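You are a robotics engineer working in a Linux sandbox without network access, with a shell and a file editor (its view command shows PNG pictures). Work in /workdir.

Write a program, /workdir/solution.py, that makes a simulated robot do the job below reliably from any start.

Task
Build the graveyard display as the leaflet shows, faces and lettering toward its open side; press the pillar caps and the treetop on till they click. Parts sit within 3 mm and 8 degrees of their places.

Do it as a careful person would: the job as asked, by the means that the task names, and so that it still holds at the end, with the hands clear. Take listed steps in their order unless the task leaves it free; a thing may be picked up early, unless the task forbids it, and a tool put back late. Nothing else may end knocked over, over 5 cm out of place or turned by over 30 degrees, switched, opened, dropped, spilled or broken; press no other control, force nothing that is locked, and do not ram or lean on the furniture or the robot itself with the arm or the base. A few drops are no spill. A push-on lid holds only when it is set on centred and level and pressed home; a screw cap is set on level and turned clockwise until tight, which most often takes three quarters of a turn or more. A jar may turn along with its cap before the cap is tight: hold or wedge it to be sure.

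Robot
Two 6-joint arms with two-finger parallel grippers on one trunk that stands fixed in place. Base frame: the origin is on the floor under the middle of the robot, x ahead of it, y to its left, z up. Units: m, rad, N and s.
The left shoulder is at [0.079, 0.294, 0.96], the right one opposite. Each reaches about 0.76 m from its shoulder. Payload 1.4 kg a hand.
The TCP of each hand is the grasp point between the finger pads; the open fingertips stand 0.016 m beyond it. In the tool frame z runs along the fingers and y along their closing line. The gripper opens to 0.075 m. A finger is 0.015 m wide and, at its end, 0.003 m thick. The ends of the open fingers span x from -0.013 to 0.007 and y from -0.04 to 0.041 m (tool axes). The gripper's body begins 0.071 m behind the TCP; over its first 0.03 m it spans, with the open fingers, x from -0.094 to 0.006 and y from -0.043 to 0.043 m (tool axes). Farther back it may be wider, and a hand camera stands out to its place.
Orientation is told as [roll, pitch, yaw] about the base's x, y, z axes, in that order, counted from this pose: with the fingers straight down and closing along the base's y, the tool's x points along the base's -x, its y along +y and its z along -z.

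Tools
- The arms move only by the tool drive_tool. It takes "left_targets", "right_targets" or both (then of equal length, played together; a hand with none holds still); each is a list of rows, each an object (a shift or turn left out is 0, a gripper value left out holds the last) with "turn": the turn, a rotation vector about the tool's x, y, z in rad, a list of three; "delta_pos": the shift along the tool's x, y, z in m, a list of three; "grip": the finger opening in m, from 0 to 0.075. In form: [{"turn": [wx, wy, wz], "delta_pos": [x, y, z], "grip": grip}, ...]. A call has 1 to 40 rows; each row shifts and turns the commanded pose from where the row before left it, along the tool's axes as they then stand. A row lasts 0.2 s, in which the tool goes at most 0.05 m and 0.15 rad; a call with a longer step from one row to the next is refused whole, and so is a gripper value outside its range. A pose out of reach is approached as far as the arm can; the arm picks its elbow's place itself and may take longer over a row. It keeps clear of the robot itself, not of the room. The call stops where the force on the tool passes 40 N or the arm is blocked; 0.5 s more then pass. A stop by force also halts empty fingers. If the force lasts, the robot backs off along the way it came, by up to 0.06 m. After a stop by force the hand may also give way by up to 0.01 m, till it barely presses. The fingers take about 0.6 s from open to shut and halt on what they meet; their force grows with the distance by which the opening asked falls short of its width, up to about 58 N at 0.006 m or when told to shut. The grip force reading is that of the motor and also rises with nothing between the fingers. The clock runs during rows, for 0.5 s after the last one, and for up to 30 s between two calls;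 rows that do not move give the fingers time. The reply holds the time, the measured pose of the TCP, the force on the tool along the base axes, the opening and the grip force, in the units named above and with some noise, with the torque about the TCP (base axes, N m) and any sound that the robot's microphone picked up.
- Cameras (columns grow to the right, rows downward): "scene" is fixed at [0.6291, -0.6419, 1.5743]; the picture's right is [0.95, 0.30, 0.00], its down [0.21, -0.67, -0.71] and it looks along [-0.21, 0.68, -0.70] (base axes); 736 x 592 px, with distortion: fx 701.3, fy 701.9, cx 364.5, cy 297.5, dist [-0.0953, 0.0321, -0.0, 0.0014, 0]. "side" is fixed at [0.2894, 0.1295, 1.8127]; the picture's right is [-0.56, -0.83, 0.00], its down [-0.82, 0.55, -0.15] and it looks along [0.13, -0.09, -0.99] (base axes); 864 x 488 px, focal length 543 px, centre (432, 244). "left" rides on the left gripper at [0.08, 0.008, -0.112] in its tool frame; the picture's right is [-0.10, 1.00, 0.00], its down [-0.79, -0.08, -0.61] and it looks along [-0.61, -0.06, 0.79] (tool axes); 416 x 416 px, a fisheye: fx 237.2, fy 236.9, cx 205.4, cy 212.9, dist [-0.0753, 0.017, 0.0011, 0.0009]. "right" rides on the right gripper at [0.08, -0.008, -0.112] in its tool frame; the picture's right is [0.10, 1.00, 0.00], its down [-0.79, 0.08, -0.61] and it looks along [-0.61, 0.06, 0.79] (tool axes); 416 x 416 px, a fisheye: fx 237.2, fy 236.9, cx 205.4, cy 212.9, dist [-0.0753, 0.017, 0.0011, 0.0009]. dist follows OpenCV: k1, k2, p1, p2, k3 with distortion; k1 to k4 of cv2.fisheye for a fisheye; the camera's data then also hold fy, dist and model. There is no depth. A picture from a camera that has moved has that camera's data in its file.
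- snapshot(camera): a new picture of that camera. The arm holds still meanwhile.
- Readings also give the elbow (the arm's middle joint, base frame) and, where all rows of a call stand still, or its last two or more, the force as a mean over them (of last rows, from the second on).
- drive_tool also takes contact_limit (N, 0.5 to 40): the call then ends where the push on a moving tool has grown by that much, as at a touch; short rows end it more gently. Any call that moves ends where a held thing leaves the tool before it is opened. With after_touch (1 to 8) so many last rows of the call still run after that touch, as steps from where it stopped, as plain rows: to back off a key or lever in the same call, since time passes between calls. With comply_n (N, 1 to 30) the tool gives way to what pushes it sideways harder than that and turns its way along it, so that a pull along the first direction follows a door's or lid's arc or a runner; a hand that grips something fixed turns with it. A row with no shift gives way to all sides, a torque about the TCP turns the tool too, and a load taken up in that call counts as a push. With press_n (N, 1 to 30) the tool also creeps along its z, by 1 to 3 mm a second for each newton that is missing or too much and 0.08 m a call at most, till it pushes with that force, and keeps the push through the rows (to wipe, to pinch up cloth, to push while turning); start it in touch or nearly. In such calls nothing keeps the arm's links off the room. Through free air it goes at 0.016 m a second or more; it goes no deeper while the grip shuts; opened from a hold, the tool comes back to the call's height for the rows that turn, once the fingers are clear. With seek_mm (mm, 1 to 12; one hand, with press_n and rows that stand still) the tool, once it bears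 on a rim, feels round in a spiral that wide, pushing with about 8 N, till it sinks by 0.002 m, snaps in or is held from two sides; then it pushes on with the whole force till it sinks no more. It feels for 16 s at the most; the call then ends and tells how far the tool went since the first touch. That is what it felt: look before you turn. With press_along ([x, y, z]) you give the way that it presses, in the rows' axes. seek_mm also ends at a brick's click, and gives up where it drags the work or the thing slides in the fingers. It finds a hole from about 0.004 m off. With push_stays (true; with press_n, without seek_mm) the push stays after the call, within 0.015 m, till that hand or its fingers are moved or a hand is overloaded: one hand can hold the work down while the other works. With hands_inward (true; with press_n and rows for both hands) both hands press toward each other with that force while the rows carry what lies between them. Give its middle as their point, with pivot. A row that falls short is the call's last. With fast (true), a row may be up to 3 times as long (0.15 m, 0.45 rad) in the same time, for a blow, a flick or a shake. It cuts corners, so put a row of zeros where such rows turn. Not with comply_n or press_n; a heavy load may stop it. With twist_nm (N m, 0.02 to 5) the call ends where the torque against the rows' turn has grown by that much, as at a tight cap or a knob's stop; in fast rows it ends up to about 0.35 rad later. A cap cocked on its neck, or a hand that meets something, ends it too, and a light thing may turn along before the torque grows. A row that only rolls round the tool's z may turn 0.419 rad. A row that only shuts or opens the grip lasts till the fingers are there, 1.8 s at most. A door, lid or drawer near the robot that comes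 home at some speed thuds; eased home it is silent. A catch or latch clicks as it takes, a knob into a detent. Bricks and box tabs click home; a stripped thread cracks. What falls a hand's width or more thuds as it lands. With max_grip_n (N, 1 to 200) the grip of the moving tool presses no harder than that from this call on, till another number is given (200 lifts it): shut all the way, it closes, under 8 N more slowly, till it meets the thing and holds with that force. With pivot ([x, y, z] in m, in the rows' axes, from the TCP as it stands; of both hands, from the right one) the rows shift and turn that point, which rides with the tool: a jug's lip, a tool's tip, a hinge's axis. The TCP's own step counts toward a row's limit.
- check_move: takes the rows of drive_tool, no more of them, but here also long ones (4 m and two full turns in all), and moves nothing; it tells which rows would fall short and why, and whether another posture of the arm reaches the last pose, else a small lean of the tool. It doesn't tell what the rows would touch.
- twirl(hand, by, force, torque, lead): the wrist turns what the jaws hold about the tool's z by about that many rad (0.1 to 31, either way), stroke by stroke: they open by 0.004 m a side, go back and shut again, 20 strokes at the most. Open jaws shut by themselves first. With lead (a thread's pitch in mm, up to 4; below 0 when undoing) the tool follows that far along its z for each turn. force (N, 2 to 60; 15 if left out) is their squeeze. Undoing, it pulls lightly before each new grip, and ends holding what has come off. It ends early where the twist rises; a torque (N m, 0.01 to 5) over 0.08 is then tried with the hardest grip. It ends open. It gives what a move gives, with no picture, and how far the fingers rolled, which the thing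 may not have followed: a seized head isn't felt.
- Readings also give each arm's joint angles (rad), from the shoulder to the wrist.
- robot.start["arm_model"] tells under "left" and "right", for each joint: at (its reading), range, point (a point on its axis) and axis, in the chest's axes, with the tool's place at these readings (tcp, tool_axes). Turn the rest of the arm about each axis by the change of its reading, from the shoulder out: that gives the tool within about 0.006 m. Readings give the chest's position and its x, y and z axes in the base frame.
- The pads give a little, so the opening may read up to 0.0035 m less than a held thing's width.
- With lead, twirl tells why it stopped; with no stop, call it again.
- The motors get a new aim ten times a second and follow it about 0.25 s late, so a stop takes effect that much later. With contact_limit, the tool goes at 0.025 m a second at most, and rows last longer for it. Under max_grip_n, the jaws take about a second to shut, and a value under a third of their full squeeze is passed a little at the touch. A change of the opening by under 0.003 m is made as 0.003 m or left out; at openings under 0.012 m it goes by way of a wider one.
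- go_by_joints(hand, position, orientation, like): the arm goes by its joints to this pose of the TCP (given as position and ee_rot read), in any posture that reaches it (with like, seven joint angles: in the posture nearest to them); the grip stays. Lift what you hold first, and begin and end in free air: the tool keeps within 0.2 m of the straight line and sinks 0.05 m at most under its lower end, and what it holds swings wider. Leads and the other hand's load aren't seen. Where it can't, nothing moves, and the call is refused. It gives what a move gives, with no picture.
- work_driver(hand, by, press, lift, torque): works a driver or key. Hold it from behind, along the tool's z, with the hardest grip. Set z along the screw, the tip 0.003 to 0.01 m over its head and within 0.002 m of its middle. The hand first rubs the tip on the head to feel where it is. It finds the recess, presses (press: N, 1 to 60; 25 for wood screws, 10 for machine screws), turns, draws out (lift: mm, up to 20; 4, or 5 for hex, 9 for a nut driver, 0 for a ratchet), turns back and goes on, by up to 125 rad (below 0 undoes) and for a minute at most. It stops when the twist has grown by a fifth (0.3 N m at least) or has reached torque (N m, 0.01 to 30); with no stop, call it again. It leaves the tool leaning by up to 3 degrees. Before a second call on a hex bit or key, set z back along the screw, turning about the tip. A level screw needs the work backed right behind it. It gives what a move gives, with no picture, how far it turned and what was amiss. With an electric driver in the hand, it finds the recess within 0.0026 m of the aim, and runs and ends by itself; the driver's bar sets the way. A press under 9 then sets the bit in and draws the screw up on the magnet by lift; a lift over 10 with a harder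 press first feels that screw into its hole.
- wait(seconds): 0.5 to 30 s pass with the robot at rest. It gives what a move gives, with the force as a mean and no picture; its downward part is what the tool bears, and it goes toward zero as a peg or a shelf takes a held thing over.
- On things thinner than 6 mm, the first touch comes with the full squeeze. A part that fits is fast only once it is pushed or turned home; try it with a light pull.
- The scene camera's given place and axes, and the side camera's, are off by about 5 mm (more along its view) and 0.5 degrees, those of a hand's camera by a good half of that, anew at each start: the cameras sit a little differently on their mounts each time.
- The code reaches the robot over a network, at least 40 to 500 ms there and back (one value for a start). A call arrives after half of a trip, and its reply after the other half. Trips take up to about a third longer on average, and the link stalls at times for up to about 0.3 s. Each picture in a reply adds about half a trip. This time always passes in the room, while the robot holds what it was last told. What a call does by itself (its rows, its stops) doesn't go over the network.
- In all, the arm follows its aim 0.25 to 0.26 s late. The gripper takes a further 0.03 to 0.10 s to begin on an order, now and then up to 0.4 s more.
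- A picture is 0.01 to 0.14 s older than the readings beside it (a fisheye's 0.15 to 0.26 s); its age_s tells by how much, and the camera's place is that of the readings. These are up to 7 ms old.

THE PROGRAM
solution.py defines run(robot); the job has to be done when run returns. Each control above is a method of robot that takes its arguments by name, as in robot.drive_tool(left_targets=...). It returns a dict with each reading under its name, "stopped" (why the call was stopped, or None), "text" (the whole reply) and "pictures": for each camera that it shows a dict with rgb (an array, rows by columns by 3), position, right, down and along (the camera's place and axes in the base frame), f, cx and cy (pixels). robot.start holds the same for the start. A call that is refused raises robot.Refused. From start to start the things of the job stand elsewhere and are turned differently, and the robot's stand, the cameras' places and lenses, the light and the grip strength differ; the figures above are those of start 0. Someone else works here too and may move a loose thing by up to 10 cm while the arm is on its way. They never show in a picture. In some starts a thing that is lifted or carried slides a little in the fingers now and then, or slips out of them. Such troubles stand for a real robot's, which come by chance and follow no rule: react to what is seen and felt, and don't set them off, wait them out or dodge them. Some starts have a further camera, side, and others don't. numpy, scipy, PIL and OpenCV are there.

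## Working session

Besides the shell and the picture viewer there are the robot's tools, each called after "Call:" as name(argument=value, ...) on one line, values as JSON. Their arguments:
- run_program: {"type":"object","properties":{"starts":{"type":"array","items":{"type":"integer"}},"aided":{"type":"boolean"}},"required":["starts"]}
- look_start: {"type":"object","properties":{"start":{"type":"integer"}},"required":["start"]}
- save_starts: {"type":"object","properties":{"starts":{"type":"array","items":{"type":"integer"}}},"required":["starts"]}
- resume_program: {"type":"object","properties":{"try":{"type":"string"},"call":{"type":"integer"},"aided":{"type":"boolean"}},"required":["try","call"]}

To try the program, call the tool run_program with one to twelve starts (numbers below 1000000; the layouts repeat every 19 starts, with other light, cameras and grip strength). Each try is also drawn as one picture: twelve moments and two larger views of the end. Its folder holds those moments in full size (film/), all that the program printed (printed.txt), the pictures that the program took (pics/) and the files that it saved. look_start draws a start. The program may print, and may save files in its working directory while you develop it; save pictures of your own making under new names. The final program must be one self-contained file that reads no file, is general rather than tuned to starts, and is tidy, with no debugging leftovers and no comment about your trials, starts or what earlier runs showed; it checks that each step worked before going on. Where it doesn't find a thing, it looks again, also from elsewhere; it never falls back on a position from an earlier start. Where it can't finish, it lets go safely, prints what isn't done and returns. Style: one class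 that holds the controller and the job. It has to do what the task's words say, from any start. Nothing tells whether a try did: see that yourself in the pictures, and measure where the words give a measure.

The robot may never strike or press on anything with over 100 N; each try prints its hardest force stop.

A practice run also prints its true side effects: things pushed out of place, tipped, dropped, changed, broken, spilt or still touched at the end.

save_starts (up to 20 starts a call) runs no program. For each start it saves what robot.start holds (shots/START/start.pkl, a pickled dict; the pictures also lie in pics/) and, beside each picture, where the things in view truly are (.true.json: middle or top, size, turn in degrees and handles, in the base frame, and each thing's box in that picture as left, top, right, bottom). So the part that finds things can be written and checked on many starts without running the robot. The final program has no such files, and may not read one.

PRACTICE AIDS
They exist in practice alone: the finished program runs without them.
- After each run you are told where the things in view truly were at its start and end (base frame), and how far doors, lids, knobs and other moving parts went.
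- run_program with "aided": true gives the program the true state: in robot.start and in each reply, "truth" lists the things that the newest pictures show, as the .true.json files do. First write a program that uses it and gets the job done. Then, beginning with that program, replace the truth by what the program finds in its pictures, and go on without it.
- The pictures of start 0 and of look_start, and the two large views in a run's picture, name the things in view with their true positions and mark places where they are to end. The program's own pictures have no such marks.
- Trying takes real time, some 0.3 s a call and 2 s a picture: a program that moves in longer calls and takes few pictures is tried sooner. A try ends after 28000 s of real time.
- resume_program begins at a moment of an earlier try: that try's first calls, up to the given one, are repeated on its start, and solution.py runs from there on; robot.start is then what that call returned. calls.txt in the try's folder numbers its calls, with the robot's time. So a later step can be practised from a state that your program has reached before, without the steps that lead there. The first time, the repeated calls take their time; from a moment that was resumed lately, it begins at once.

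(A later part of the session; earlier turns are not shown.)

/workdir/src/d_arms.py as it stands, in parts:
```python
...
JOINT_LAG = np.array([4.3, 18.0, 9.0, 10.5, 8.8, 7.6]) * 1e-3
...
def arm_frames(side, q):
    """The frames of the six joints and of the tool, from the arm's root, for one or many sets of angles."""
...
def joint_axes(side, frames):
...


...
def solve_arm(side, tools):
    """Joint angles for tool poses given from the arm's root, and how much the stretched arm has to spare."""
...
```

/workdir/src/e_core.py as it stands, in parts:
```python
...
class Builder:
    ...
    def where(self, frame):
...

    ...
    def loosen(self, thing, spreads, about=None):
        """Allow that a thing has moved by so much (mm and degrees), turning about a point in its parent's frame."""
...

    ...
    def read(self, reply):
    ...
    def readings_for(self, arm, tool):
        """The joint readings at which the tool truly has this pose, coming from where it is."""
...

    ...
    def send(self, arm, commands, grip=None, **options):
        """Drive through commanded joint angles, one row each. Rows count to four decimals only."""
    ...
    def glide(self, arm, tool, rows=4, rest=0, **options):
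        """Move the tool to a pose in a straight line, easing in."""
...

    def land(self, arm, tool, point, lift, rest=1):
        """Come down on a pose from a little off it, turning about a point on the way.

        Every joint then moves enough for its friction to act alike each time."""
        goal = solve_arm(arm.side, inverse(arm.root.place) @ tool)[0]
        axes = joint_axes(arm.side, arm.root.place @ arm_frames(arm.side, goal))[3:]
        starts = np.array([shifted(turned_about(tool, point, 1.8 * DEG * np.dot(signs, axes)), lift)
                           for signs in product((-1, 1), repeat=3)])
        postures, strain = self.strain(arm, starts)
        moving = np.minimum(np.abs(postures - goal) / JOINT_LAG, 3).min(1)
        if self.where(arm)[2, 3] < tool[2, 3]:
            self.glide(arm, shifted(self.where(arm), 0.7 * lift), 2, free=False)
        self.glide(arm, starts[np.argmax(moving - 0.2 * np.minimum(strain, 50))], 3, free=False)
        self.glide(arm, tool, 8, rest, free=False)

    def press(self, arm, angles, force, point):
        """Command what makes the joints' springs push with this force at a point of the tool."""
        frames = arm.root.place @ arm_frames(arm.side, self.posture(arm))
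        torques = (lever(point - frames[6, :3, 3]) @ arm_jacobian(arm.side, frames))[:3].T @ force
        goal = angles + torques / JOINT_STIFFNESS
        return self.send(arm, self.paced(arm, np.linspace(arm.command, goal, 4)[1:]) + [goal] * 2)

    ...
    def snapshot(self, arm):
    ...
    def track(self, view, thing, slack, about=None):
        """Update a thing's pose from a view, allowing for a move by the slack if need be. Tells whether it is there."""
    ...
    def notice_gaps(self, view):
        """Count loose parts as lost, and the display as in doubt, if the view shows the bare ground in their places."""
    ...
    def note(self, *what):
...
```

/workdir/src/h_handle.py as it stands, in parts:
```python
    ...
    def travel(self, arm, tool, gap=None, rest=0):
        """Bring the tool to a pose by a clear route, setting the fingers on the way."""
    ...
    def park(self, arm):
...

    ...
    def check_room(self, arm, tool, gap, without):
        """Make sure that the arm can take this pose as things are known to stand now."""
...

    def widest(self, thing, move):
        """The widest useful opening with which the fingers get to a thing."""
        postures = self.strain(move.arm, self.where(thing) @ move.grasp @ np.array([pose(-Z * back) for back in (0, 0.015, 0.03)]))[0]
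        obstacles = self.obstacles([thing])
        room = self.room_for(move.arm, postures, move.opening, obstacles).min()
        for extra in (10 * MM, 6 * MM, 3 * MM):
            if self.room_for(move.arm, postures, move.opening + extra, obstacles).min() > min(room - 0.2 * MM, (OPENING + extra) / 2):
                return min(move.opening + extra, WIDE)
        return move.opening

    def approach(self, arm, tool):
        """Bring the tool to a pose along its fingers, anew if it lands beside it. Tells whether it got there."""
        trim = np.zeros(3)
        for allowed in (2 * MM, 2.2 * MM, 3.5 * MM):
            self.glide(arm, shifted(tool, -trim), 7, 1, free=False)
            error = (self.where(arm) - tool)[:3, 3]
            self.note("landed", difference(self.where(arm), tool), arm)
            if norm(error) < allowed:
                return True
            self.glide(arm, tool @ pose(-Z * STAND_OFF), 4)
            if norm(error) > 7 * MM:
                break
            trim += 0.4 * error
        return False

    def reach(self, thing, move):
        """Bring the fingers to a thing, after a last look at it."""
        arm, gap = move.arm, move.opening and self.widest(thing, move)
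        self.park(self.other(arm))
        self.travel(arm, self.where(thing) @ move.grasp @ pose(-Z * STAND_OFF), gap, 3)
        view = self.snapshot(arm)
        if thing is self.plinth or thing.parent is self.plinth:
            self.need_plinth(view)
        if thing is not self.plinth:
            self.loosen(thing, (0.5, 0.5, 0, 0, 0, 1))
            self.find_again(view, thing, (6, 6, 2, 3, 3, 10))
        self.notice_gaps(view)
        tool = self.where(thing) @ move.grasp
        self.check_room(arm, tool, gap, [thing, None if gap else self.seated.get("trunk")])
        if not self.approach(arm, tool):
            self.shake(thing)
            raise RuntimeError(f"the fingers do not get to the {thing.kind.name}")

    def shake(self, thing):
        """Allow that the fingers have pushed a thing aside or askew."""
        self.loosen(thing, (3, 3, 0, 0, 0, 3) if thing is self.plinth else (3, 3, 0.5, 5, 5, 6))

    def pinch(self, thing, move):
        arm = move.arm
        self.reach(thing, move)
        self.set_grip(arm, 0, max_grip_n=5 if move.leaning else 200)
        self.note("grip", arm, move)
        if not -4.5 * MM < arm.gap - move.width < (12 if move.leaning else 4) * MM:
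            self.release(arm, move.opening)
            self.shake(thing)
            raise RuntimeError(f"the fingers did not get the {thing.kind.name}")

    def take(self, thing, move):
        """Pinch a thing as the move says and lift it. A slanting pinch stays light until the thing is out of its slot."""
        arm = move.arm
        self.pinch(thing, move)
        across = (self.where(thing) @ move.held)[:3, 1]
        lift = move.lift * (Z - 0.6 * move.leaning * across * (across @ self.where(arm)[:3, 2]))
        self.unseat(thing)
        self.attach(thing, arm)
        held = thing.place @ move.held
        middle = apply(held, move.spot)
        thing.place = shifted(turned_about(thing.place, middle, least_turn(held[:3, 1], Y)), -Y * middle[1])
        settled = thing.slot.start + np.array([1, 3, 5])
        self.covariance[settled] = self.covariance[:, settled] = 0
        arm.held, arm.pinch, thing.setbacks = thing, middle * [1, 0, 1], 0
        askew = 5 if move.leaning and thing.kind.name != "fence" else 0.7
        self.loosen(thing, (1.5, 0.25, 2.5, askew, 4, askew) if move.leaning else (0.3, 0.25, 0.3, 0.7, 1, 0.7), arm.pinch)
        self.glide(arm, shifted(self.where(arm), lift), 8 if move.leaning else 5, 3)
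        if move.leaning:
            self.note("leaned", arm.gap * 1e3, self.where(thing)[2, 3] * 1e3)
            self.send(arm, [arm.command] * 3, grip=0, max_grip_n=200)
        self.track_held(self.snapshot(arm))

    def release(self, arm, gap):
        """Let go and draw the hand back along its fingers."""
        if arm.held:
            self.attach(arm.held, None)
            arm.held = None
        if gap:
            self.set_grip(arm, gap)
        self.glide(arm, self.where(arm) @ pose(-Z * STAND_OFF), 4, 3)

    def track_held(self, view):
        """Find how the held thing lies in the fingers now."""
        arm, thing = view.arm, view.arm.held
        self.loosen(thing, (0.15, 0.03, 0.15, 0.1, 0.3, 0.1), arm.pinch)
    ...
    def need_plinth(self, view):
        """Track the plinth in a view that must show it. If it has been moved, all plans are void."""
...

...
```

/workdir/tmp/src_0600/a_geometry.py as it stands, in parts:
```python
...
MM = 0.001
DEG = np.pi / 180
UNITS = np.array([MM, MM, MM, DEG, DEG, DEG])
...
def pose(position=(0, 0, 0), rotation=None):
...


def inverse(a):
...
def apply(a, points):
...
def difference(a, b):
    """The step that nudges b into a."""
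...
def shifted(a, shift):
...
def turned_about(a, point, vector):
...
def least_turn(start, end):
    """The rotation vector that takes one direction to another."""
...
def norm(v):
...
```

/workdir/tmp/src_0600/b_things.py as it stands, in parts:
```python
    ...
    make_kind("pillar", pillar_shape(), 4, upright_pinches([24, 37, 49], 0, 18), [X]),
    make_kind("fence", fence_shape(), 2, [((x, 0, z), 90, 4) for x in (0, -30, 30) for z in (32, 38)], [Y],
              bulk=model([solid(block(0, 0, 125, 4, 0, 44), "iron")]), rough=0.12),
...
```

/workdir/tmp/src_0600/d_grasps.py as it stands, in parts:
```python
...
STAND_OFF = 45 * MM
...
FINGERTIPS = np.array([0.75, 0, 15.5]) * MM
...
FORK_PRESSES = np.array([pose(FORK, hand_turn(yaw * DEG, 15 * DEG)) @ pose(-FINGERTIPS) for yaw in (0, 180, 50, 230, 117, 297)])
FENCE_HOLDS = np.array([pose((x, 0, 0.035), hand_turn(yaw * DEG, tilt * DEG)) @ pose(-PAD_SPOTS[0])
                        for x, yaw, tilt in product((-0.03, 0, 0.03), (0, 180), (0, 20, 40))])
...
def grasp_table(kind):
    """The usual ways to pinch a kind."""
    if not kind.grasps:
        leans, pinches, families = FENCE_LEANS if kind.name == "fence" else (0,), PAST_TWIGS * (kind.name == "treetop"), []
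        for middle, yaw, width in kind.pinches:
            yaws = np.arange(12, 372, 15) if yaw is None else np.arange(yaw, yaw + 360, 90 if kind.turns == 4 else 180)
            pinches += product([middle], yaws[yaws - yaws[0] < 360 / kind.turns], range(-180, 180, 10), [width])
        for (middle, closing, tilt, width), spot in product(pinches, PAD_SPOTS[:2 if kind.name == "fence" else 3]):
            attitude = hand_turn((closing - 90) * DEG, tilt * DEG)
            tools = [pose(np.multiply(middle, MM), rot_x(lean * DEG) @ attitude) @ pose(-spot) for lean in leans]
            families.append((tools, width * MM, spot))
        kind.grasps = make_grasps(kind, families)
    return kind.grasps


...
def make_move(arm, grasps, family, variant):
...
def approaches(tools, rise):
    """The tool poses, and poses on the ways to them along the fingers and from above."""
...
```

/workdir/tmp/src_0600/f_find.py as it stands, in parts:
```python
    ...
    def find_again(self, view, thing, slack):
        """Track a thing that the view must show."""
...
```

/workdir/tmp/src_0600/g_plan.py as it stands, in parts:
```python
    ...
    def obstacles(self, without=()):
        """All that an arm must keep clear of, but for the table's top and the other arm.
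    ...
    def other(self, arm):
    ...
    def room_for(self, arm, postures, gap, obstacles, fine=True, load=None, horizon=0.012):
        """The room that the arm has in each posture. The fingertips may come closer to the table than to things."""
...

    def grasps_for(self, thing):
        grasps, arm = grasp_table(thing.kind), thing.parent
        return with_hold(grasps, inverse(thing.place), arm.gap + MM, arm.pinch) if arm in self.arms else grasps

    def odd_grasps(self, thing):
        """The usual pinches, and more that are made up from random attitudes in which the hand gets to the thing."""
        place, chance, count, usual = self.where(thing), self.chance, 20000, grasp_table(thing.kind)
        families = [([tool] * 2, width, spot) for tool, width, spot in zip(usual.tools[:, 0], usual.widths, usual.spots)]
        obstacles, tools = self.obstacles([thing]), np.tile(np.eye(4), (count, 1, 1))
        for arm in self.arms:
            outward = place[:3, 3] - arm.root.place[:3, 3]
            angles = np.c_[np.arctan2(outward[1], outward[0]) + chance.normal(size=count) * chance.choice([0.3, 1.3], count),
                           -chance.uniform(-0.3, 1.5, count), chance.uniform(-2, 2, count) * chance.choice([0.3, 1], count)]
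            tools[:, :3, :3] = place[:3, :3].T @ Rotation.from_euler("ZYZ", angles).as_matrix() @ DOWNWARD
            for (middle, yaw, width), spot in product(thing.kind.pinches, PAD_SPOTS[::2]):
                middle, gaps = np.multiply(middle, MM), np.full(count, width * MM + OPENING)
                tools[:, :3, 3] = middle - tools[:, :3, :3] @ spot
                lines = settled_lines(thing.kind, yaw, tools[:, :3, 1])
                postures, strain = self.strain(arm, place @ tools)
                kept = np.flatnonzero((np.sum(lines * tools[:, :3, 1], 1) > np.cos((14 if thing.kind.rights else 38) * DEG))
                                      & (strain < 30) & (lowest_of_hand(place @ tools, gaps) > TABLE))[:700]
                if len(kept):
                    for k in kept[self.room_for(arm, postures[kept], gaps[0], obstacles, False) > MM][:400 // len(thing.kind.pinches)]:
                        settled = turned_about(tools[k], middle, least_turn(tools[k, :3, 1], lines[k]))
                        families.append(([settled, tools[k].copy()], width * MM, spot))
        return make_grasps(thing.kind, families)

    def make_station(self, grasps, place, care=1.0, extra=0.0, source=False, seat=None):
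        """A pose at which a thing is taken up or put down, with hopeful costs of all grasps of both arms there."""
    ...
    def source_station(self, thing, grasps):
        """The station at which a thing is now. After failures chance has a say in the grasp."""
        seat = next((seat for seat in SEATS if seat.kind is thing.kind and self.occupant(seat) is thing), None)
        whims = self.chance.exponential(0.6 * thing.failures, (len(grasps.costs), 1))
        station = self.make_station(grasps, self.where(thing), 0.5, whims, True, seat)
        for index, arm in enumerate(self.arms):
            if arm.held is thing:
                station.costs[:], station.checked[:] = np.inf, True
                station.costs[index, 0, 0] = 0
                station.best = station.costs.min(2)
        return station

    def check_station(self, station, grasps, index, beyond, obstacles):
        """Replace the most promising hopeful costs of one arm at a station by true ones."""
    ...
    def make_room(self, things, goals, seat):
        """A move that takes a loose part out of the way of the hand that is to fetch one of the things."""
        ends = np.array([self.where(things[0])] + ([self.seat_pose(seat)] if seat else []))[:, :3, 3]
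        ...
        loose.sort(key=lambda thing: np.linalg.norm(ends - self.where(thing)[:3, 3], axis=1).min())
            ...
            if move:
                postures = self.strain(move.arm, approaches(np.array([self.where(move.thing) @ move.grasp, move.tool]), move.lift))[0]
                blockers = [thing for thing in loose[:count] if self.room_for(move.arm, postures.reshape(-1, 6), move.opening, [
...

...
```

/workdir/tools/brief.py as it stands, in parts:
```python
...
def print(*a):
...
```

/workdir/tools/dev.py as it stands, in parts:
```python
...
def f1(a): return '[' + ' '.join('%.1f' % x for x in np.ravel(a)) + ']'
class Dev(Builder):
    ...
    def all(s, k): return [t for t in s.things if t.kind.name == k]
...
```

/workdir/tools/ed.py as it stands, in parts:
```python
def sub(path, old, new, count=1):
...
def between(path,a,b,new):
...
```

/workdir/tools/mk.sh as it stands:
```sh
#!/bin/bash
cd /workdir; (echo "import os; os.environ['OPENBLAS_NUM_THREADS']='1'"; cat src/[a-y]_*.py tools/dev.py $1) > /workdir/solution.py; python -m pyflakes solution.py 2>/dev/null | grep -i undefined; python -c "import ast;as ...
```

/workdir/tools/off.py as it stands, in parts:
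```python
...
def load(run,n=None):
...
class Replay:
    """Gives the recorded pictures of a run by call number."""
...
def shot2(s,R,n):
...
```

```bash
cd /workdir; for d in runs/043_start{10,14,29}; do echo $d; grep -n -A14 "FENCE" $d/printed.txt | grep -v '^--' | cut -c1-150 | head -60; done; cat tools/res.sh tmp/r.py tools/off.py
```

```text
runs/043_start10
57:36 FENCE [608.0 243.8 744.0] lean -8 tilt 0 x 0.0 cost 1.7 (10, 11, 11)
58-38   fence q0.44 s1.7 b0.35 err[6.2 2.3 0.0]
59-39   landed [-2.5 -0.1 -1.6 0.0 0.7 -0.0] [0.0 -0.3 0.6]
60-41   landed [2.5 -0.5 1.8 -0.1 -0.4 -0.0] [-1.7 0.1 -0.3]
61-43   landed [-0.8 -0.5 -0.1 -0.0 0.2 -0.1] [-3.7 -0.3 0.5]
62-44     shut gap 3.8 sq 12.2 [-2.0 0.1 -5.1 -0.0 0.9 0.1] F [-1.4 0.0 0.2]
63-45     wait gap 3.8 sq 12.8 [-2.0 0.1 -5.1 -0.0 0.9 0.1] F [-1.6 -0.1 0.2]
64-46     F0 gap 3.8 sq 12.8 [14.2 -5.9 24.3 -1.9 -3.8 -0.3] F [0.9 0.4 -1.0]
65-47     hard gap 3.2 sq 55.3 [22.8 -6.3 35.7 -2.0 -6.4 -0.3] F [2.8 0.0 -0.6]
66-48     up gap 3.2 sq 55.2 [0.9 -5.5 48.1 -2.0 -6.1 -0.3] F [2.6 -0.2 -0.2]
67-49   fence q0.45 s0.7 b1.00 err[7.5 -0.5 -4.1] held [-0.5 0.0 48.5]
68-50   fence q0.45 s0.3 b1.00 err[7.4 0.2 -3.6] held [-1.3 0.1 48.0]
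69-50 SLIP [-0.7 0.1 -0.6 -0.1 0.0 0.3] err[7.4 0.3 -3.5]
70-52   ! None ['heard: thud']
71:52 FENCE [646.4 242.7 744.0] lean -20 tilt 0 x 0.0 cost 2.9 (10, 11, 11)
72-54   fence q0.49 s1.8 b0.65 err[6.4 1.3 0.0]
73-55   landed [-0.6 0.2 0.8 0.1 0.1 -0.2] [-1.9 -0.5 0.4]
74-56     shut gap 5.3 sq 11.5 [-3.5 -0.1 -3.4 -0.0 1.1 0.1] F [-1.5 0.3 1.2]
75-57     wait gap 5.3 sq 11.3 [-3.5 -0.1 -3.4 -0.0 1.1 0.1] F [-2.0 0.4 2.3]
76-58     F0 gap 3.6 sq 10.2 [35.3 -6.4 57.8 -2.1 -10.3 -0.6] F [0.5 0.0 -0.7]
77-59     hard gap 2.9 sq 54.8 [36.6 -6.7 60.2 -2.1 -10.6 -0.7] F [-0.3 -0.1 0.1]
78-60     up gap 2.9 sq 55.2 [15.6 -6.1 49.0 -2.1 -10.4 -0.7] F [3.2 -0.2 -0.5]
79-61   fence q0.62 s2.1 b1.00 err[8.7 -1.1 -2.1] held [-0.5 0.0 48.5]
80-62   fence q0.61 s1.0 b1.00 err[8.3 -1.1 -2.1] held [-0.4 1.0 48.4]
81-62 SLIP [0.0 1.1 -0.1 -1.6 -0.0 0.2] err[8.2 -1.1 -2.1]
82-64   ! None ['heard: thud, thud']
83:64 FENCE [684.6 241.7 744.0] lean -26 tilt 0 x 0.0 cost 3.8 (10, 11, 11)
84-66   fence q0.69 s2.7 b0.63 err[3.6 0.4 0.0]
85-66 TROUBLE there is no room for the hand
86-
87-
88-
89-
90-
91-
92-
93-
94-
95-
96-
97-
runs/043_start14
60:36 FENCE [617.1 258.4 744.0] lean -14 tilt 0 x 0.0 cost 2.1 (200, 8, 18)
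61-38   fence q0.27 s2.3 b0.35 err[-0.0 1.2 0.0]
62-39   landed [-3.3 -0.6 -0.1 -0.1 0.4 -0.3] [-2.3 0.2 1.1]
63-41   landed [0.5 -0.5 -0.1 -0.0 0.1 -0.2] [-2.9 -0.4 0.8]
64-42     shut gap 3.2 sq 52.7 [-5.4 -0.0 -0.4 -0.1 1.3 0.2] F [-2.1 -0.2 2.4]
65-43     wait gap 3.2 sq 53.1 [-5.4 -0.0 -0.4 -0.1 1.3 0.2] F [-3.2 -0.4 2.5]
66-44     F0 gap 3.0 sq 52.8 [43.1 -10.6 84.1 -3.7 -12.9 -0.7] F [0.9 -0.0 -0.5]
67-45     hard gap 3.0 sq 52.7 [43.1 -10.6 84.1 -3.7 -12.9 -0.7] F [0.8 0.3 -0.5]
68-46     up gap 3.0 sq 52.9 [22.7 -10.0 50.5 -3.7 -12.9 -0.6] F [2.6 -0.0 -0.2]
69-47   fence q0.39 s1.7 b1.00 err[0.8 -1.5 0.9] held [-0.5 0.0 51.5]
70-48   fence q0.39 s1.8 b1.00 err[0.8 -2.4 1.0] held [1.0 -0.6 51.5]
71-48 SLIP [2.5 -0.7 -0.1 1.3 2.7 0.2] err[0.7 -2.9 1.1]
72-50   ! None ['heard: thud']
73:50 FENCE [655.1 258.3 744.0] lean -20 tilt 0 x 0.0 cost 2.9 (200, 8, 18)
74-52   fence q0.45 s2.3 b0.57 err[0.1 1.2 0.0]
75-53   landed [3.5 0.0 3.1 0.0 -0.7 -0.1] [0.1 -0.7 0.4]
76-55   landed [-0.1 -0.6 -0.2 -0.0 -0.4 -0.1] [-2.8 -0.4 0.0]
77-56     shut gap 4.6 sq 53.5 [-3.4 0.2 -0.2 -0.1 0.9 0.1] F [-3.0 -0.1 3.5]
78-57     wait gap 4.6 sq 52.8 [-3.4 0.2 -0.2 -0.1 0.9 0.1] F [-3.1 -0.1 4.0]
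79-58   ! stopped in row 8 (left hand): the arm was blocked; the commanded pose is now the measured one ['stopped in row 8 (left hand): the arm was bl
80-58     F0 gap 4.4 sq 52.7 [-5.1 0.4 5.1 -1.4 1.3 0.1] F [-1.2 1.4 -9.9]
81-59     F2 gap 3.0 sq 53.2 [70.1 -7.1 139.7 -3.6 -23.1 -0.4] F [-1.3 0.1 -2.9]
82-60     hard gap 3.0 sq 53.3 [70.1 -7.1 139.7 -3.6 -23.1 -0.4] F [-0.4 0.2 -0.5]
83-61     up gap 3.0 sq 52.7 [52.3 -7.5 53.4 -3.9 -24.1 -0.5] F [-0.7 0.2 0.7]
84-62   fence q0.35 s1.4 b1.00 err[-0.5 1.1 0.1] held [-0.5 0.0 51.5]
85-63   fence q0.33 s0.5 b1.00 err[0.7 1.3 -1.2] held [-1.8 -0.3 53.1]
86-63 SLIP [-1.2 -0.3 1.6 0.6 -2.3 0.0] err[0.7 1.2 -1.2]
87-65   ! None ['heard: thud']
88:65 FENCE [693.6 258.3 744.0] lean 26 tilt 20 x 0.0 cost 4.2 (200, 8, 18)
89-67   fence q0.52 s3.1 b0.70 err[-2.6 1.3 0.0]
90-67 TROUBLE there is no room for the hand
91-
92-
93-
94-
95-
96-
97-
98-
99-
100-
101-
102-
runs/043_start29
63:36 FENCE [608.8 241.5 744.0] lean -8 tilt 0 x 0.0 cost 1.9 (20, 8, 15)
64-38   fence q0.41 s1.9 b0.37 err[5.7 2.1 0.0]
65-39   landed [-1.7 0.4 -4.8 -0.1 0.5 0.1] [0.2 0.3 1.2]
66-41   landed [1.3 0.1 3.7 -0.0 -0.3 0.1] [-2.5 -0.4 0.7]
67-43   landed [3.0 -0.7 3.7 -0.0 -1.0 -0.0] [-0.8 0.6 0.3]
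68-44 TROUBLE the fingers do not get to the fence
69:44 FENCE [647.3 240.3 744.0] lean -20 tilt 0 x 0.0 cost 2.9 (20, 8, 15)
70-46   fence q0.58 s1.9 b0.72 err[6.1 1.1 0.0]
71-47   landed [-0.1 -0.1 -1.4 0.1 0.1 0.2] [-2.7 -0.3 0.0]
72-48     shut gap 4.6 sq 27.7 [-2.4 -1.6 1.9 -0.4 0.6 -0.5] F [-2.8 0.3 1.6]
73-49     wait gap 4.6 sq 21.9 [-2.4 -1.6 1.9 -0.4 0.6 -0.5] F [-3.3 0.2 4.1]
74-50     F0 gap 3.0 sq 20.0 [49.4 -9.1 86.4 -3.1 -14.6 -0.4] F [2.6 0.2 -0.2]
75-51     hard gap 2.9 sq 55.1 [50.6 -10.0 88.6 -3.5 -15.3 -0.4] F [0.7 -0.2 -0.3]
76-52     up gap 2.9 sq 55.2 [30.1 -8.8 47.0 -3.5 -15.2 -0.4] F [3.6 0.1 -0.7]
77-53   fence q0.51 s3.5 b1.00 err[3.2 -3.0 4.5] held [-0.5 0.0 51.5]
78-54   fence q0.51 s1.6 b1.00 err[2.4 -2.1 4.0] held [-2.0 1.8 51.4]
79-54 SLIP [-1.5 1.8 0.4 -2.4 -1.9 -0.2] err[2.7 -2.2 3.6]
80-56   ! None ['heard: thud, thud']
81:56 FENCE [685.5 239.2 744.0] lean 26 tilt 20 x 0.0 cost 3.9 (20, 8, 15)
82-58   fence q0.64 s4.4 b0.83 err[3.3 0.0 0.0]
83-58 TROUBLE there is no room for the hand
84-
85-
86-
87-
88-
89-
90-
91-
92-
93-
94-
95-
#!/bin/bash
# res.sh RUN CALL [pics]
cd /workdir; (printf "STATE='/workdir/runs/$1/state_%04d.pkl'; PICS=${3:-False}\n" $2; cat tmp/r.py) > tmp/r2.py; ls runs/$1/state_$(printf %04d $2).pkl && tools/mk.sh tmp/r2.py
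def run(robot):
    import traceback
    s=restored(Dev,robot,STATE); s.pics=PICS
    try: s.build()
    except Exception: print(traceback.format_exc(-3))
    s.say('END t',s.robot.t,'cpu %.0f'%time.process_time(),'mem',resource.getrusage(0).ru_maxrss//1000)
    print('\n'*3000)
# offline: exec(open('tools/off.py').read()); s=load('034_start1')
import os,glob,sys
os.environ['OPENBLAS_NUM_THREADS']='1'
exec(compile(''.join(open(f).read() for f in sorted(glob.glob('/workdir/src/[a-y]_*.py'))+['/workdir/tools/dev.py']),'/workdir/tmp/all.py','exec'))
open('/workdir/tmp/all.py','w').write(''.join(open(f).read() for f in sorted(glob.glob('/workdir/src/[a-y]_*.py'))+['/workdir/tools/dev.py']))
class NoRobot:
    start={}
    class Refused(Exception): pass
def load(run,n=None):
    fs=sorted(glob.glob(f'/workdir/runs/{run}/state_*.pkl')); f=fs[-1] if n is None else [x for x in fs if int(x[-8:-4])<=n][-1]
    print(f); return restored(Dev,NoRobot(),f)
import json
class Replay:
    """Gives the recorded pictures of a run by call number."""
    start={}
    class Refused(Exception): pass
    def __init__(s,run):
        d='/workdir/runs/'+run; snaps=[int(l.split()[0]) for l in open(d+'/calls.txt') if 'snapshot' in l]
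        fs=[f for f in sorted(glob.glob(d+'/pics/*.png'),key=lambda f:int(f.split('/')[-1].split('_')[0]) if f.split('/')[-1][0].isdigit() else 0) if '/000_' not in f and '_end' not in f]
        s.files=dict(zip(snaps[-len(fs):],fs)); s.at=0
    def snapshot(s,camera):
        f=s.files[s.at]; p=json.load(open(f[:-4]+'.json')); p['rgb']=cv2.imread(f)[...,::-1]; s.last=p
        if 'centre' in p: p['cx'],p['cy']=p['centre']
        return {'pictures':{camera:p}}
def shot(s,R,arm,n):
    s.robot.r=R; R.at=n; s.robot.n=n-1; return s.snapshot(arm)
def shot2(s,R,n):
    R.at=n; name='left' if 'left' in R.files[n] else 'right'; arm=s.arms[name=='right']; p=R.snapshot(name)['pictures'][name]
    arm.position=(inverse(arm_root(arm.side)) @ given_pose(p) @ inverse(CAMERA_MOUNTS[arm.side]))[:3,3]; arm.gap=.075; arm.way=np.zeros(6); s.wander(arm,.3); return shot(s,R,arm,n)
def true_of(st,word):
    T=json.load(open(glob.glob(f'/workdir/shots/{st}/pics/*scene.true.json')[0])); T=T['things'] if isinstance(T,dict) else T
    return [t for t in T if word in t['name']]
```

```bash
cd /workdir; cat > tmp/t120.py <<'E'
exec(open('/workdir/tools/off.py').read())
import sys,re
def moves(run):
    f=open(f'/workdir/runs/{run}/moves.pkl','rb'); out=[]
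    while True:
        try: out.append(pickle.load(f))
        except EOFError: return out
for run in sorted(glob.glob('/workdir/runs/'+sys.argv[1]+'_start*')):
    run=run.split('/')[-1]; L={int(l.split()[0]) for l in open(f'/workdir/runs/{run}/printed.txt') if 'landed' in l}
    for m in moves(run):
        if m['n'] in L:
            p=m['path']; T=arm_frames(m['side'],p[-1])[6]; sp=solve_arm(m['side'],T)[1]; sc=solve_arm(m['side'],arm_frames(m['side'],m['sent'][-1])[6])[1]
            print(run[4:],m['n'],'travel',f1((p[-1]-m['a0'])*1e3),'last3',f1((p[-1]-p[-4])*1e3),'err',f1((m['a1']-p[-1])*1e3),'tcp',f1(difference(arm_frames(m['side'],m['a1'])[6],T)[:3]*1e3),'spare %.0f %.0f'%(sp*1e3,sc*1e3))
E
python tmp/t120.py 043 | cut -c1-220
```

```text
start10 39 travel [2.7 64.7 48.2 -129.4 -6.1 -1.8] last3 [0.6 16.9 4.8 -25.4 -1.3 -0.4] err [0.4 4.5 -4.2 11.9 0.4 -0.9] tcp [-2.5 -0.1 -1.6] spare 16 16
start10 41 travel [0.3 87.8 10.9 -93.3 1.1 0.3] last3 [0.1 21.7 -3.4 -17.3 0.2 0.1] err [0.4 -1.1 -1.3 -4.2 -1.1 -0.0] tcp [1.5 -0.4 1.1] spare 15 14
start10 43 travel [-1.0 84.3 19.4 -95.0 1.4 -0.3] last3 [-0.2 20.9 -1.5 -17.8 0.3 -0.1] err [1.6 -0.5 1.0 2.3 -0.6 0.4] tcp [-0.8 -1.0 -0.0] spare 16 15
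start10 55 travel [-0.3 169.8 -166.1 16.1 7.6 -7.5] last3 [-0.0 40.4 -43.9 7.9 1.2 -1.3] err [-1.4 -1.1 -2.3 5.3 0.9 -3.7] tcp [-0.5 1.0 0.9] spare 22 21
start14 39 travel [-3.9 149.9 -116.9 8.5 -7.3 -9.9] last3 [-0.8 35.3 -31.4 5.3 -1.3 -1.8] err [-2.0 -9.3 17.4 -1.7 -1.8 -4.3] tcp [-3.1 0.8 -0.0] spare 27 26
start14 41 travel [-1.4 109.6 -41.0 -73.3 0.8 0.7] last3 [-0.3 25.8 -13.3 -13.5 0.2 0.1] err [1.0 -0.8 1.6 1.3 -2.7 -2.5] tcp [-0.8 -1.0 -0.0] spare 25 25
start14 53 travel [-4.8 89.0 10.7 -142.3 -11.7 0.8] last3 [-1.0 21.5 -1.8 -29.0 -2.0 0.2] err [-2.3 2.1 -12.0 -2.1 -0.7 -4.0] tcp [3.4 1.2 2.9] spare 33 32
start14 55 travel [0.0 142.5 -94.0 -32.4 0.7 -0.2] last3 [0.0 33.1 -25.5 -4.2 0.1 -0.0] err [0.8 -1.3 1.0 -6.6 -0.7 -1.8] tcp [1.3 -0.6 0.9] spare 35 34
start15 39 travel [30.8 118.8 -65.4 -42.2 1.9 23.3] last3 [6.6 28.4 -19.6 -6.3 0.3 5.0] err [-1.5 -7.3 15.2 -9.7 3.0 3.3] tcp [-0.3 1.3 -0.3] spare 22 21
start15 51 travel [54.7 88.0 -35.7 -102.3 18.4 68.8] last3 [11.8 22.2 -13.9 -18.8 3.8 14.2] err [-2.1 -4.8 2.4 7.4 -3.2 -0.8] tcp [-1.2 0.9 1.6] spare 15 15
start15 53 travel [59.9 101.7 -61.9 -81.9 18.3 67.4] last3 [11.5 24.8 -19.9 -14.2 3.7 13.9] err [-2.0 -4.5 2.1 -0.6 -4.5 2.5] tcp [0.3 0.4 2.2] spare 15 14
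start15 65 travel [10.4 167.1 -158.2 -21.6 1.9 7.0] last3 [2.2 39.8 -42.1 -0.3 0.4 1.5] err [0.4 -1.6 0.0 -7.7 1.1 -2.7] tcp [1.7 -0.3 1.8] spare 22 22
start15 67 travel [18.3 178.9 -181.2 -0.9 9.4 10.6] last3 [2.6 42.1 -47.8 4.8 1.6 1.9] err [0.0 3.2 -9.8 8.2 -3.1 -0.7] tcp [0.2 -0.5 0.8] spare 23 22
start28 41 travel [-8.5 176.4 -173.0 16.3 -9.3 -16.8] last3 [-1.8 42.0 -46.6 8.4 -1.6 -3.2] err [-1.7 -5.7 12.4 -7.6 -1.3 1.0] tcp [-0.5 0.8 -0.1] spare 19 19
start29 39 travel [0.6 43.3 103.4 -160.0 -6.5 -2.6] last3 [0.1 13.7 14.2 -30.8 -1.4 -0.6] err [-1.2 6.0 6.5 -3.8 -1.5 -0.2] tcp [-1.8 0.4 -4.8] spare 14 15
start29 41 travel [1.4 88.3 -4.7 -76.3 2.1 -0.8] last3 [0.3 21.6 -6.3 -13.9 0.4 -0.1] err [-0.5 -5.7 4.8 -3.8 0.3 0.8] tcp [0.6 0.3 1.8] spare 14 13
start29 43 travel [1.6 95.8 0.4 -85.6 0.4 -0.5] last3 [0.3 23.8 -6.2 -15.4 0.1 -0.1] err [1.2 -13.6 16.7 -21.6 -0.3 0.7] tcp [2.9 -0.7 3.2] spare 14 14
start29 47 travel [-0.8 125.7 -73.7 -60.1 -11.6 -12.1] last3 [-0.2 29.2 -20.5 -10.6 -2.1 -2.2] err [2.9 2.2 0.6 -1.3 3.5 3.0] tcp [-0.2 -1.1 -1.4] spare 27 26
start9 41 travel [-1.7 123.6 -61.6 -73.3 3.4 1.9] last3 [-0.4 28.6 -17.8 -13.6 0.8 0.4] err [-3.0 -0.2 -11.0 0.3 0.8 2.6] tcp [3.5 1.5 3.8] spare 31 30
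start9 43 travel [-3.7 134.2 -81.6 -41.3 -1.3 -3.9] last3 [-0.8 31.0 -22.4 -6.2 -0.3 -0.8] err [-1.0 0.4 -1.4 -12.0 1.6 -3.0] tcp [3.1 0.5 1.2] spare 33 32
```

```bash
cd /workdir; cat > tmp/t121.py <<'E'
exec(open('/workdir/tools/off.py').read())
for run,n,pic in (('043_start10',64,66),('043_start14',65,67),('043_start29',56,58)):
    s=load(run,n); s.pics=False; arm=s.arms[0]; t=max([t for t in s.all('fence') if not t.lost],key=lambda t:s.where(t)[0,3]); s.busy=t
    g=grasp_table(t.kind); st=s.source_station(t,g)
    mid = g.held[:, 0, :3, 3] + (g.held[:, 0, :3, :3] @ g.spots[..., None])[..., 0]
    st.costs[:, (np.abs(mid[:, 2] - .038) > .001) | (g.spots[:, 2] < .009)] = np.inf; st.checked = np.isinf(st.costs)
    for _ in range(6): s.check_station(st, g, 0, np.zeros(len(g.costs)), s.obstacles([t]))
    c = np.where(st.checked[0], st.costs[0], np.inf); f, v = np.unravel_index(c.argmin(), c.shape); m = make_move(arm, g, f, v)
    def rep(tag):
        tool=s.where(t)@m.grasp; q,sp=solve_arm(1,inverse(arm.root.place)@tool)
        print(tag,'up',f1(s.where(t)[:3,2]*57),'pos',f1(s.where(t)[:3,3]*1e3),'spare %.1f'%(sp*1e3),'q',q,'room',s.room_for(arm,q[None],m.opening,s.obstacles([t]))*1e3,'flaws',f1(arm.flaws[6:12]*1e3))
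    rep('before'); v=shot2(s,Replay(run),pic); s.loosen(t,(0.5,0.5,0,0,0,1)); s.track(v,t,(6,6,2,3,3,10)); rep('after')
E
python tmp/t121.py
```

```text
/workdir/runs/043_start10/state_0064.pkl
before up [0.0 0.0 57.0] pos [684.6 241.7 744.0] spare 15.6 q [0.02 1.25 0.73 0.71 1.57 1.57] room [12.] flaws [22.9 -2.6 9.8 -27.0 5.2 -18.4]
66   fence q0.47 s2.3 b0.64 
after up [11.4 -0.4 55.8] pos [681.9 240.2 744.0] spare -39.0 q [0.02 1.47 0.24 1.19 1.56 1.55] room [12.] flaws [22.9 -3.1 9.8 -26.9 5.4 -18.4]
/workdir/runs/043_start14/state_0065.pkl
before up [0.0 0.0 57.0] pos [693.6 258.3 744.0] spare 12.0 q [ 0.04  1.27  0.67  0.74  1.24 -1.53] room [12.] flaws [3.7 1.9 -1.3 -31.7 16.4 -33.9]
67   fence q0.53 s3.5 b0.70 
after up [7.4 0.0 56.5] pos [693.4 257.7 744.0] spare -24.4 q [ 0.04  1.47  0.24  1.11  1.23 -1.53] room [12.] flaws [3.5 1.1 -1.0 -31.2 16.0 -34.5]
/workdir/runs/043_start29/state_0056.pkl
before up [0.0 0.0 57.0] pos [685.5 239.2 744.0] spare 16.1 q [ 0.07  1.24  0.74  0.7   1.24 -1.53] room [12.] flaws [27.6 -1.8 10.9 -30.6 6.4 -21.7]
58   fence q0.75 s2.8 b0.74 
after up [11.5 -0.2 55.8] pos [681.6 237.7 744.0] spare -36.9 q [ 0.07  1.46  0.24  1.18  1.24 -1.51] room [11.94] flaws [27.7 -1.8 10.8 -30.8 6.7 -21.6]
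```

```bash
cd /workdir; ls runs/043_start10/*.png; python - <<'E'
import cv2,numpy as np
ims=[cv2.imread(f'/workdir/runs/043_start10/{n}_fence.png') for n in ('038','054','066')]
w=max(i.shape[1] for i in ims); ims=[np.pad(i,((0,4),(0,w-i.shape[1]),(0,0))) for i in ims]
cv2.imwrite('/workdir/tmp/a.png',cv2.resize(np.vstack(ims),None,fx=1.7,fy=1.7,interpolation=cv2.INTER_CUBIC))
E
cat src/c_vision.py | sed -n 1,283p | grep -n "def model_spread" -A22
```

```text
runs/043_start10/004_plinth.png
runs/043_start10/004_rack.png
runs/043_start10/006_plinth.png
runs/043_start10/006_rack.png
runs/043_start10/008_plinth.png
runs/043_start10/008_rack.png
runs/043_start10/008_stand.png
runs/043_start10/010_plinth.png
runs/043_start10/010_rack.png
runs/043_start10/012_plinth.png
runs/043_start10/012_stand.png
runs/043_start10/014_plinth.png
runs/043_start10/014_stand.png
runs/043_start10/016_plinth.png
runs/043_start10/016_rack.png
runs/043_start10/018_plinth.png
runs/043_start10/018_rack.png
runs/043_start10/021_plinth.png
runs/043_start10/023_plinth.png
runs/043_start10/023_stand.png
runs/043_start10/025_plinth.png
runs/043_start10/025_rack.png
runs/043_start10/025_stand.png
runs/043_start10/027_plinth.png
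runs/043_start10/027_stand.png
runs/043_start10/029_plinth.png
runs/043_start10/029_stand.png
runs/043_start10/031_plinth.png
runs/043_start10/031_rack.png
runs/043_start10/033_plinth.png
runs/043_start10/033_stand.png
runs/043_start10/035_plinth.png
runs/043_start10/035_rack.png
runs/043_start10/038_fence.png
runs/043_start10/049_fence.png
runs/043_start10/050_fence.png
runs/043_start10/054_fence.png
runs/043_start10/061_fence.png
runs/043_start10/062_fence.png
runs/043_start10/066_fence.png
runs/043_start10/film.png
262:def model_spread(thing, place):
263-    """Covariance of the error that a thing's imperfect model leaves in its fitted pose."""
264-    middle = apply(place, thing.shape.middle)
265-    rough, radius = thing.kind.rough, thing.shape.radius
266-    spread = np.diag([(0.8 * rough) ** 2] * 3 + [(2 * rough / radius) ** 2] * 3)
267-    spread[:3, :3] += np.outer(middle, middle) * (3 * rough / radius) ** 2
268-    if thing.kind.turns == ROUND:
269-        spread[3:, 3:] += np.outer(place[:3, 2], place[:3, 2]) * 100
270-    if thing.kind.name == "fence":
271-        near_post = min(apply(place, [(-0.06, 0, 0.022), (0.06, 0, 0.022)]), key=norm)
272-        edge_on = np.exp(-(place[:3, 1] @ middle / norm(middle) / 0.3) ** 2)
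273-        swing = lever(middle - near_post)[:, 3:] @ place[:3, 1] * 0.3 * edge_on
274-        spread += np.outer(swing, swing)
275-    back = lever(place[:3, 3] - middle)
276-    return back @ spread @ back.T
277-
278-
279-def sighting(origin, frame, place, information, pull=np.zeros(6)):
280-    """Evidence on a frame's pose as seen from origin, taken at a pose near the true one."""
281-    return Record(origin=origin, frame=frame, place=place, information=information, pull=pull)
282-
283-
```

View /workdir/tmp/a.png

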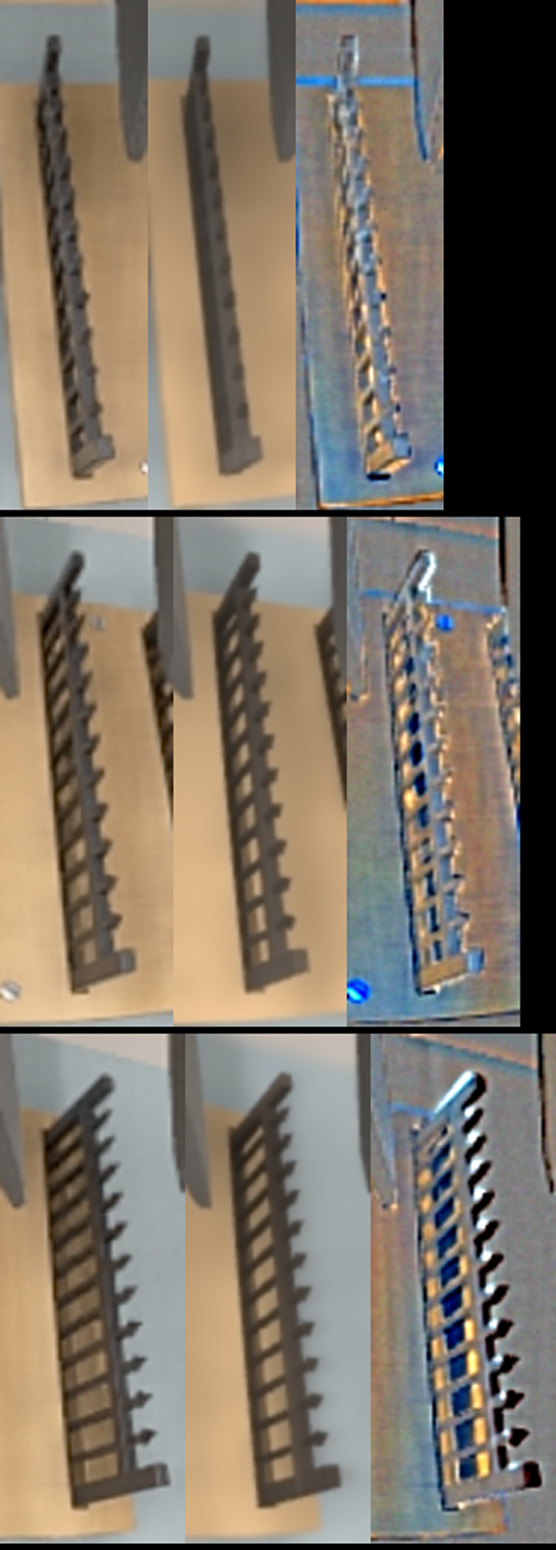

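```bash
cd /workdir; cp -r src tmp/src_0610; PYTHONPATH=tools python - <<'E'
from ed import *
sub('src/b_things.py','[((x, 0, z), 90, 4) for x in (0, -30, 30) for z in (32, 38)]','[((x, 0, 39), 90, 4) for x in (0, -30, 30)]')
sub('src/d_grasps.py','PAD_SPOTS[:2 if kind.name == "fence" else 3]','PAD_SPOTS[:1 if kind.name == "fence" else 3]')
sub('src/d_grasps.py','pose((x, 0, 0.035), hand_turn','pose((x, 0, 0.039), hand_turn')
sub('src/g_plan.py','''    def grasps_for(self, thing):''','''    def stance(self, thing):
        """The pose by which a thing is taken: a panel that leans in the rack counts as upright under its top."""
        place = self.where(thing)
        return turned_about(place, apply(place, Z * 0.039), least_turn(place[:3, 2], Z)) if thing.parent is self.rack else place

    def grasps_for(self, thing):''')
sub('src/g_plan.py','place, chance, count, usual = self.where(thing), self.chance','place, chance, count, usual = self.stance(thing), self.chance')
sub('src/g_plan.py','station = self.make_station(grasps, self.where(thing), 0.5, whims, True, seat)','station = self.make_station(grasps, self.stance(thing), 0.5, whims, True, seat)')
sub('src/g_plan.py','approaches(np.array([self.where(move.thing) @ move.grasp','approaches(np.array([self.stance(move.thing) @ move.grasp')
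sub('src/h_handle.py','postures = self.strain(move.arm, self.where(thing) @ move.grasp @','postures = self.strain(move.arm, self.stance(thing) @ move.grasp @')
between('src/h_handle.py','    def approach(self','    def shake(self','''    def approach(self, arm, tool):
        """Bring the tool to a pose along its fingers, anew if it lands beside it. Tells whether it got there."""
        trim, back = np.zeros(3), -STAND_OFF * tool[:3, 2]
        for allowed in (2 * MM, 2.5 * MM, 3.2 * MM, 4.5 * MM):
            self.land(arm, shifted(tool, -trim), apply(tool, FINGERTIPS), back)
            error = (self.where(arm) - tool)[:3, 3]
            self.note("landed", difference(self.where(arm), tool), arm)
            if norm(error) < allowed:
                return True
            if norm(error) > 7 * MM:
                break
            trim += 0.4 * error
        self.glide(arm, shifted(tool, back), 4)
        return False

    def reach(self, thing, move):
        """Bring the fingers to a thing, after a last look at it."""
        arm, gap = move.arm, move.opening and self.widest(thing, move)
        self.park(self.other(arm))
        self.travel(arm, self.stance(thing) @ move.grasp @ pose(-Z * STAND_OFF), gap, 3)
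        view = self.snapshot(arm)
        if thing is self.plinth or thing.parent is self.plinth:
            self.need_plinth(view)
        if thing is not self.plinth:
            self.loosen(thing, (0.5, 0.5, 0, 2 * (thing.parent is self.rack), 0, 1))
            self.find_again(view, thing, (6, 6, 2, 3, 3, 10))
        self.notice_gaps(view)
        tool = self.stance(thing) @ move.grasp
        self.check_room(arm, tool, gap, [thing, None if gap else self.seated.get("trunk")])
        if not self.approach(arm, tool):
            self.shake(thing)
            raise RuntimeError(f"the fingers do not get to the {thing.kind.name}")

''')
sub('src/h_handle.py','max_grip_n=5 if move.leaning else 200','max_grip_n=12 if move.leaning else 200')
sub('src/h_handle.py','''        across = (self.where(thing) @ move.held)[:3, 1]
        lift = move.lift * (Z - 0.6 * move.leaning * across * (across @ self.where(arm)[:3, 2]))
''','''        start, across = self.where(arm), (self.stance(thing) @ move.held)[:3, 1]
''')
between('src/h_handle.py','        self.glide(arm, shifted(self.where(arm), lift), 8 if','    def release(self','''        if move.leaning:
            self.draw_out(arm, across * (across @ start[:3, 2]))
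        self.glide(arm, shifted(start, Z * move.lift), 5, 3)
        self.track_held(self.snapshot(arm))

    def draw_out(self, arm, slant):
        """Pull ever harder on a thing that a slanting pinch may jam in its slot, until it comes. Then hold it fast."""
        start, risen = self.where(arm), 0
        for force in np.arange(5, 16, 1.5):
            self.press(arm, self.readings_for(arm, shifted(start, Z * risen)), force * (Z + 0.5 * slant), apply(self.where(arm), arm.pinch))
            risen = (self.where(arm) - start)[2, 3]
            self.note("pull", force, arm.gap * 1e3, difference(self.where(arm), start) / UNITS)
            if risen > 12 * MM:
                break
        self.send(arm, [arm.command] * 3, grip=0, max_grip_n=200)

''')
between('src/e_core.py','    def land(self','    def press(self','''    def land(self, arm, tool, point, lift, rest=1):
        """Come down on a pose from a little off it, turning about a point on the way.

        Every joint then moves enough, to the very end, for its friction to act alike each time."""
        goal = solve_arm(arm.side, inverse(arm.root.place) @ tool)[0]
        axes = joint_axes(arm.side, arm.root.place @ arm_frames(arm.side, goal))[3:]
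        ways = np.array([[shifted(turned_about(tool, point, share * 1.8 * DEG * np.dot(signs, axes)), share * lift)
                          for signs in product((-1, 1), repeat=3)] for share in (1, 1 / 3)])
        postures, strain = self.strain(arm, ways)
        late = 3 * (postures[1] - goal)
        moving = np.minimum(np.minimum(np.abs(late), (postures[0] - goal) * np.sign(late)) / JOINT_LAG, 3)
        if self.where(arm)[2, 3] < tool[2, 3] + 3 * MM:
            self.glide(arm, shifted(self.where(arm), 0.7 * lift), 2, free=False)
        self.glide(arm, ways[0, np.argmax(moving.min(1) + moving[:, 1:4].min(1) - 0.3 * np.minimum(strain[0], 50))], 3, free=False)
        self.glide(arm, tool, 8, rest, free=False)

''')
E
grep -n "def turned_about" -A6 src/a_geometry.py; grep -n "def least_turn" -A8 src/a_geometry.py; cat tools/dry.py | head -60
```

```text
75:def turned_about(a, point, vector):
76-    rotation = turn(vector)
77-    return pose(point + rotation @ (a[:3, 3] - point), rotation @ a[:3, :3])
78-
79-
80-def least_turn(start, end):
81-    """The rotation vector that takes one direction to another."""
80:def least_turn(start, end):
81-    """The rotation vector that takes one direction to another."""
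82-    axis = np.cross(start, end)
83-    return np.arctan2(norm(axis), np.dot(start, end)) * (axis / norm(axis) if norm(axis) > 1e-9 else np.array([1.0, 0, 0]))
84-
85-
86-def skew(v):
87-    return np.array([[0, -v[2], v[1]], [v[2], 0, -v[0]], [-v[1], v[0], 0]])
88-
exec(open('/workdir/tools/off.py').read())
os.chdir('/workdir/tmp/out')
class Dry(Dev):
    quiet=True
    def follow(s,arm,path,rest=0,free=True,**o):
        arm.angles=arm.command=path[-1]; s.robot.n+=1
        if o.get('grip') is not None: arm.gap=o['grip']
        return {'stopped':None}
    def send(s,arm,commands,grip=None,**o):
        if grip is not None: arm.gap=grip or s.width
    def pinch(s,thing,move): s.width=move.width; Builder.pinch(s,thing,move)
    def snapshot(s,arm): return None
    def track(s,*a): return True
    def track_held(s,*a): pass
    def watch_plinth(s,v): return True
    def notice_gaps(s,v): pass
    def inspect(s,t):
        if t.signs[36]>t.signs[0]+.3 and t.kind.name=='headstone': t.place=t.place@FACE_SPINS[36]
        t.faced=True
    def audit(s): pass
    def search(s,t): t.searches+=1
    def keep(s,tag): pass
    def click(s,*a): return True
    def insert(s,thing,seat,move):
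        arm=move.arm; goal=s.seat_pose(seat)@pose(rotation=s.seat_pose(seat)[:3,:3].T@(move.tool@inverse(move.held))[:3,:3])@inverse(thing.place)
        s.travel(arm,shifted(goal,Z*(seat.depth+HOVER))); s.check_room(arm,goal,move.width,[thing]); s.glide(arm,goal); thing.fast=seat.kind.name=='cap'
    def note(s,what,*a):
        if what=='trouble':
            s.log.append((str(a[0]) if type(a[0]) is RuntimeError else __import__('traceback').format_exc(-3))+':'+(s.busy.kind.name if s.busy else ''))
            if len(s.log)>s.stop: raise KeyboardInterrupt
        if what=='plan': s.costs.append((a[1],a[2].cost))
        if what in('plan','trouble','drag','handle','fork') and not s.quiet: Dev.note(s,what,*a)
def dry(run,n=None,quiet=True,stop=8,go=True):
    fs=sorted(glob.glob(f'/workdir/runs/{run}/state_*.pkl')); f=[x for x in fs if int(x[-8:-4])>=25][0] if n is None else [x for x in fs if int(x[-8:-4])<=n][-1]
    s=restored(Dry,NoRobot(),f); s.quiet,s.log,s.costs,s.stop,s.surveyed=quiet,[],[],stop,True
    for a in s.arms:
        if 'fixed' in run: a.angles=a.command=s.readings_for(a,pose((0.28,0.45*a.side,0.98),hand_turn(0,15*DEG))); a.parked=True
    for t in s.things: t.failures=0 if n is None else t.failures; t.setbacks=0
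    if not go: return s
    t0=time.process_time()
    try: s.build()
    except KeyboardInterrupt: print('gave up at',next(x.name for x in SEATS if not s.done(x)))
    print(run,'moves',len(s.costs),'drags',s.drags,'cpu %.0f'%(time.process_time()-t0),dict(Counter(s.log)),[(n,round(float(c))) for n,c in s.costs if c>4],flush=True)
    return s
RUNS={k:f'fixed{k}' for k in range(19)}
def why(s,t,st=None,top=6):
    g=grasp_table(t.kind); st=st or s.source_station(t,g); obs=s.obstacles([t]); names=['beam','furn']+[x.kind.name for x in s.things if x is not t and not x.lost]
    print(t.kind.name,f1(st.place[:3,3]*1e3),'up',f1(st.place[2,:3]),'yaw %.0f'%(yaw_of(st.place)/DEG),'hopeful',np.isfinite(st.costs).sum((1,2)))
    for i,arm in enumerate(s.arms):
        I=np.argwhere(np.isfinite(st.costs[i])); I=I[s.chance.permutation(len(I))[:400]]; rows=[]
        for f,v in I:
            T=st.place@g.tools[f,v]; P,strain=s.strain(arm,approaches(T[None],st.rise)[:,0]); rows.append((s.room_for(arm,P,g.openings[f,v],obs).min()-9*np.isinf(strain.max()),f,v,T,P,strain))
        rows.sort(key=lambda r:-r[0]); seen=set()
        for r,f,v,T,P,strain in rows:
            k=(round(lean_of(T),1),round(np.arctan2(T[1,2],T[0,2]),1))
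            if k in seen or len(seen)>=top: continue
            seen.add(k); own=s.room_for(arm,P,g.openings[f,v],[])
            print('  ',arm.name,'tilt %.0f bear %.0f z%.0f'%(180-lean_of(T)/DEG,np.arctan2(T[1,2],T[0,2])/DEG,apply(g.held[f,v],g.spots[f])[2]*1e3),'strain %.1f %.1f'%(strain[0],strain.max()),'tab %.1f'%(own.min()*1e3),[(n,round(float(q.min())*1e3),int(q.argmin())) for n,o in zip(names,obs) for q in [s.room_for(arm,P,g.openings[f,v],[o])] if q.min()<min(own.min()-1e-4,.003)][:3])
def route_why(s,arm,goal,gap):
    other=s.other(arm); names=['beam','furn']+[x.kind.name for x in s.things if x is not arm.held and not x.lost]+['other']
```

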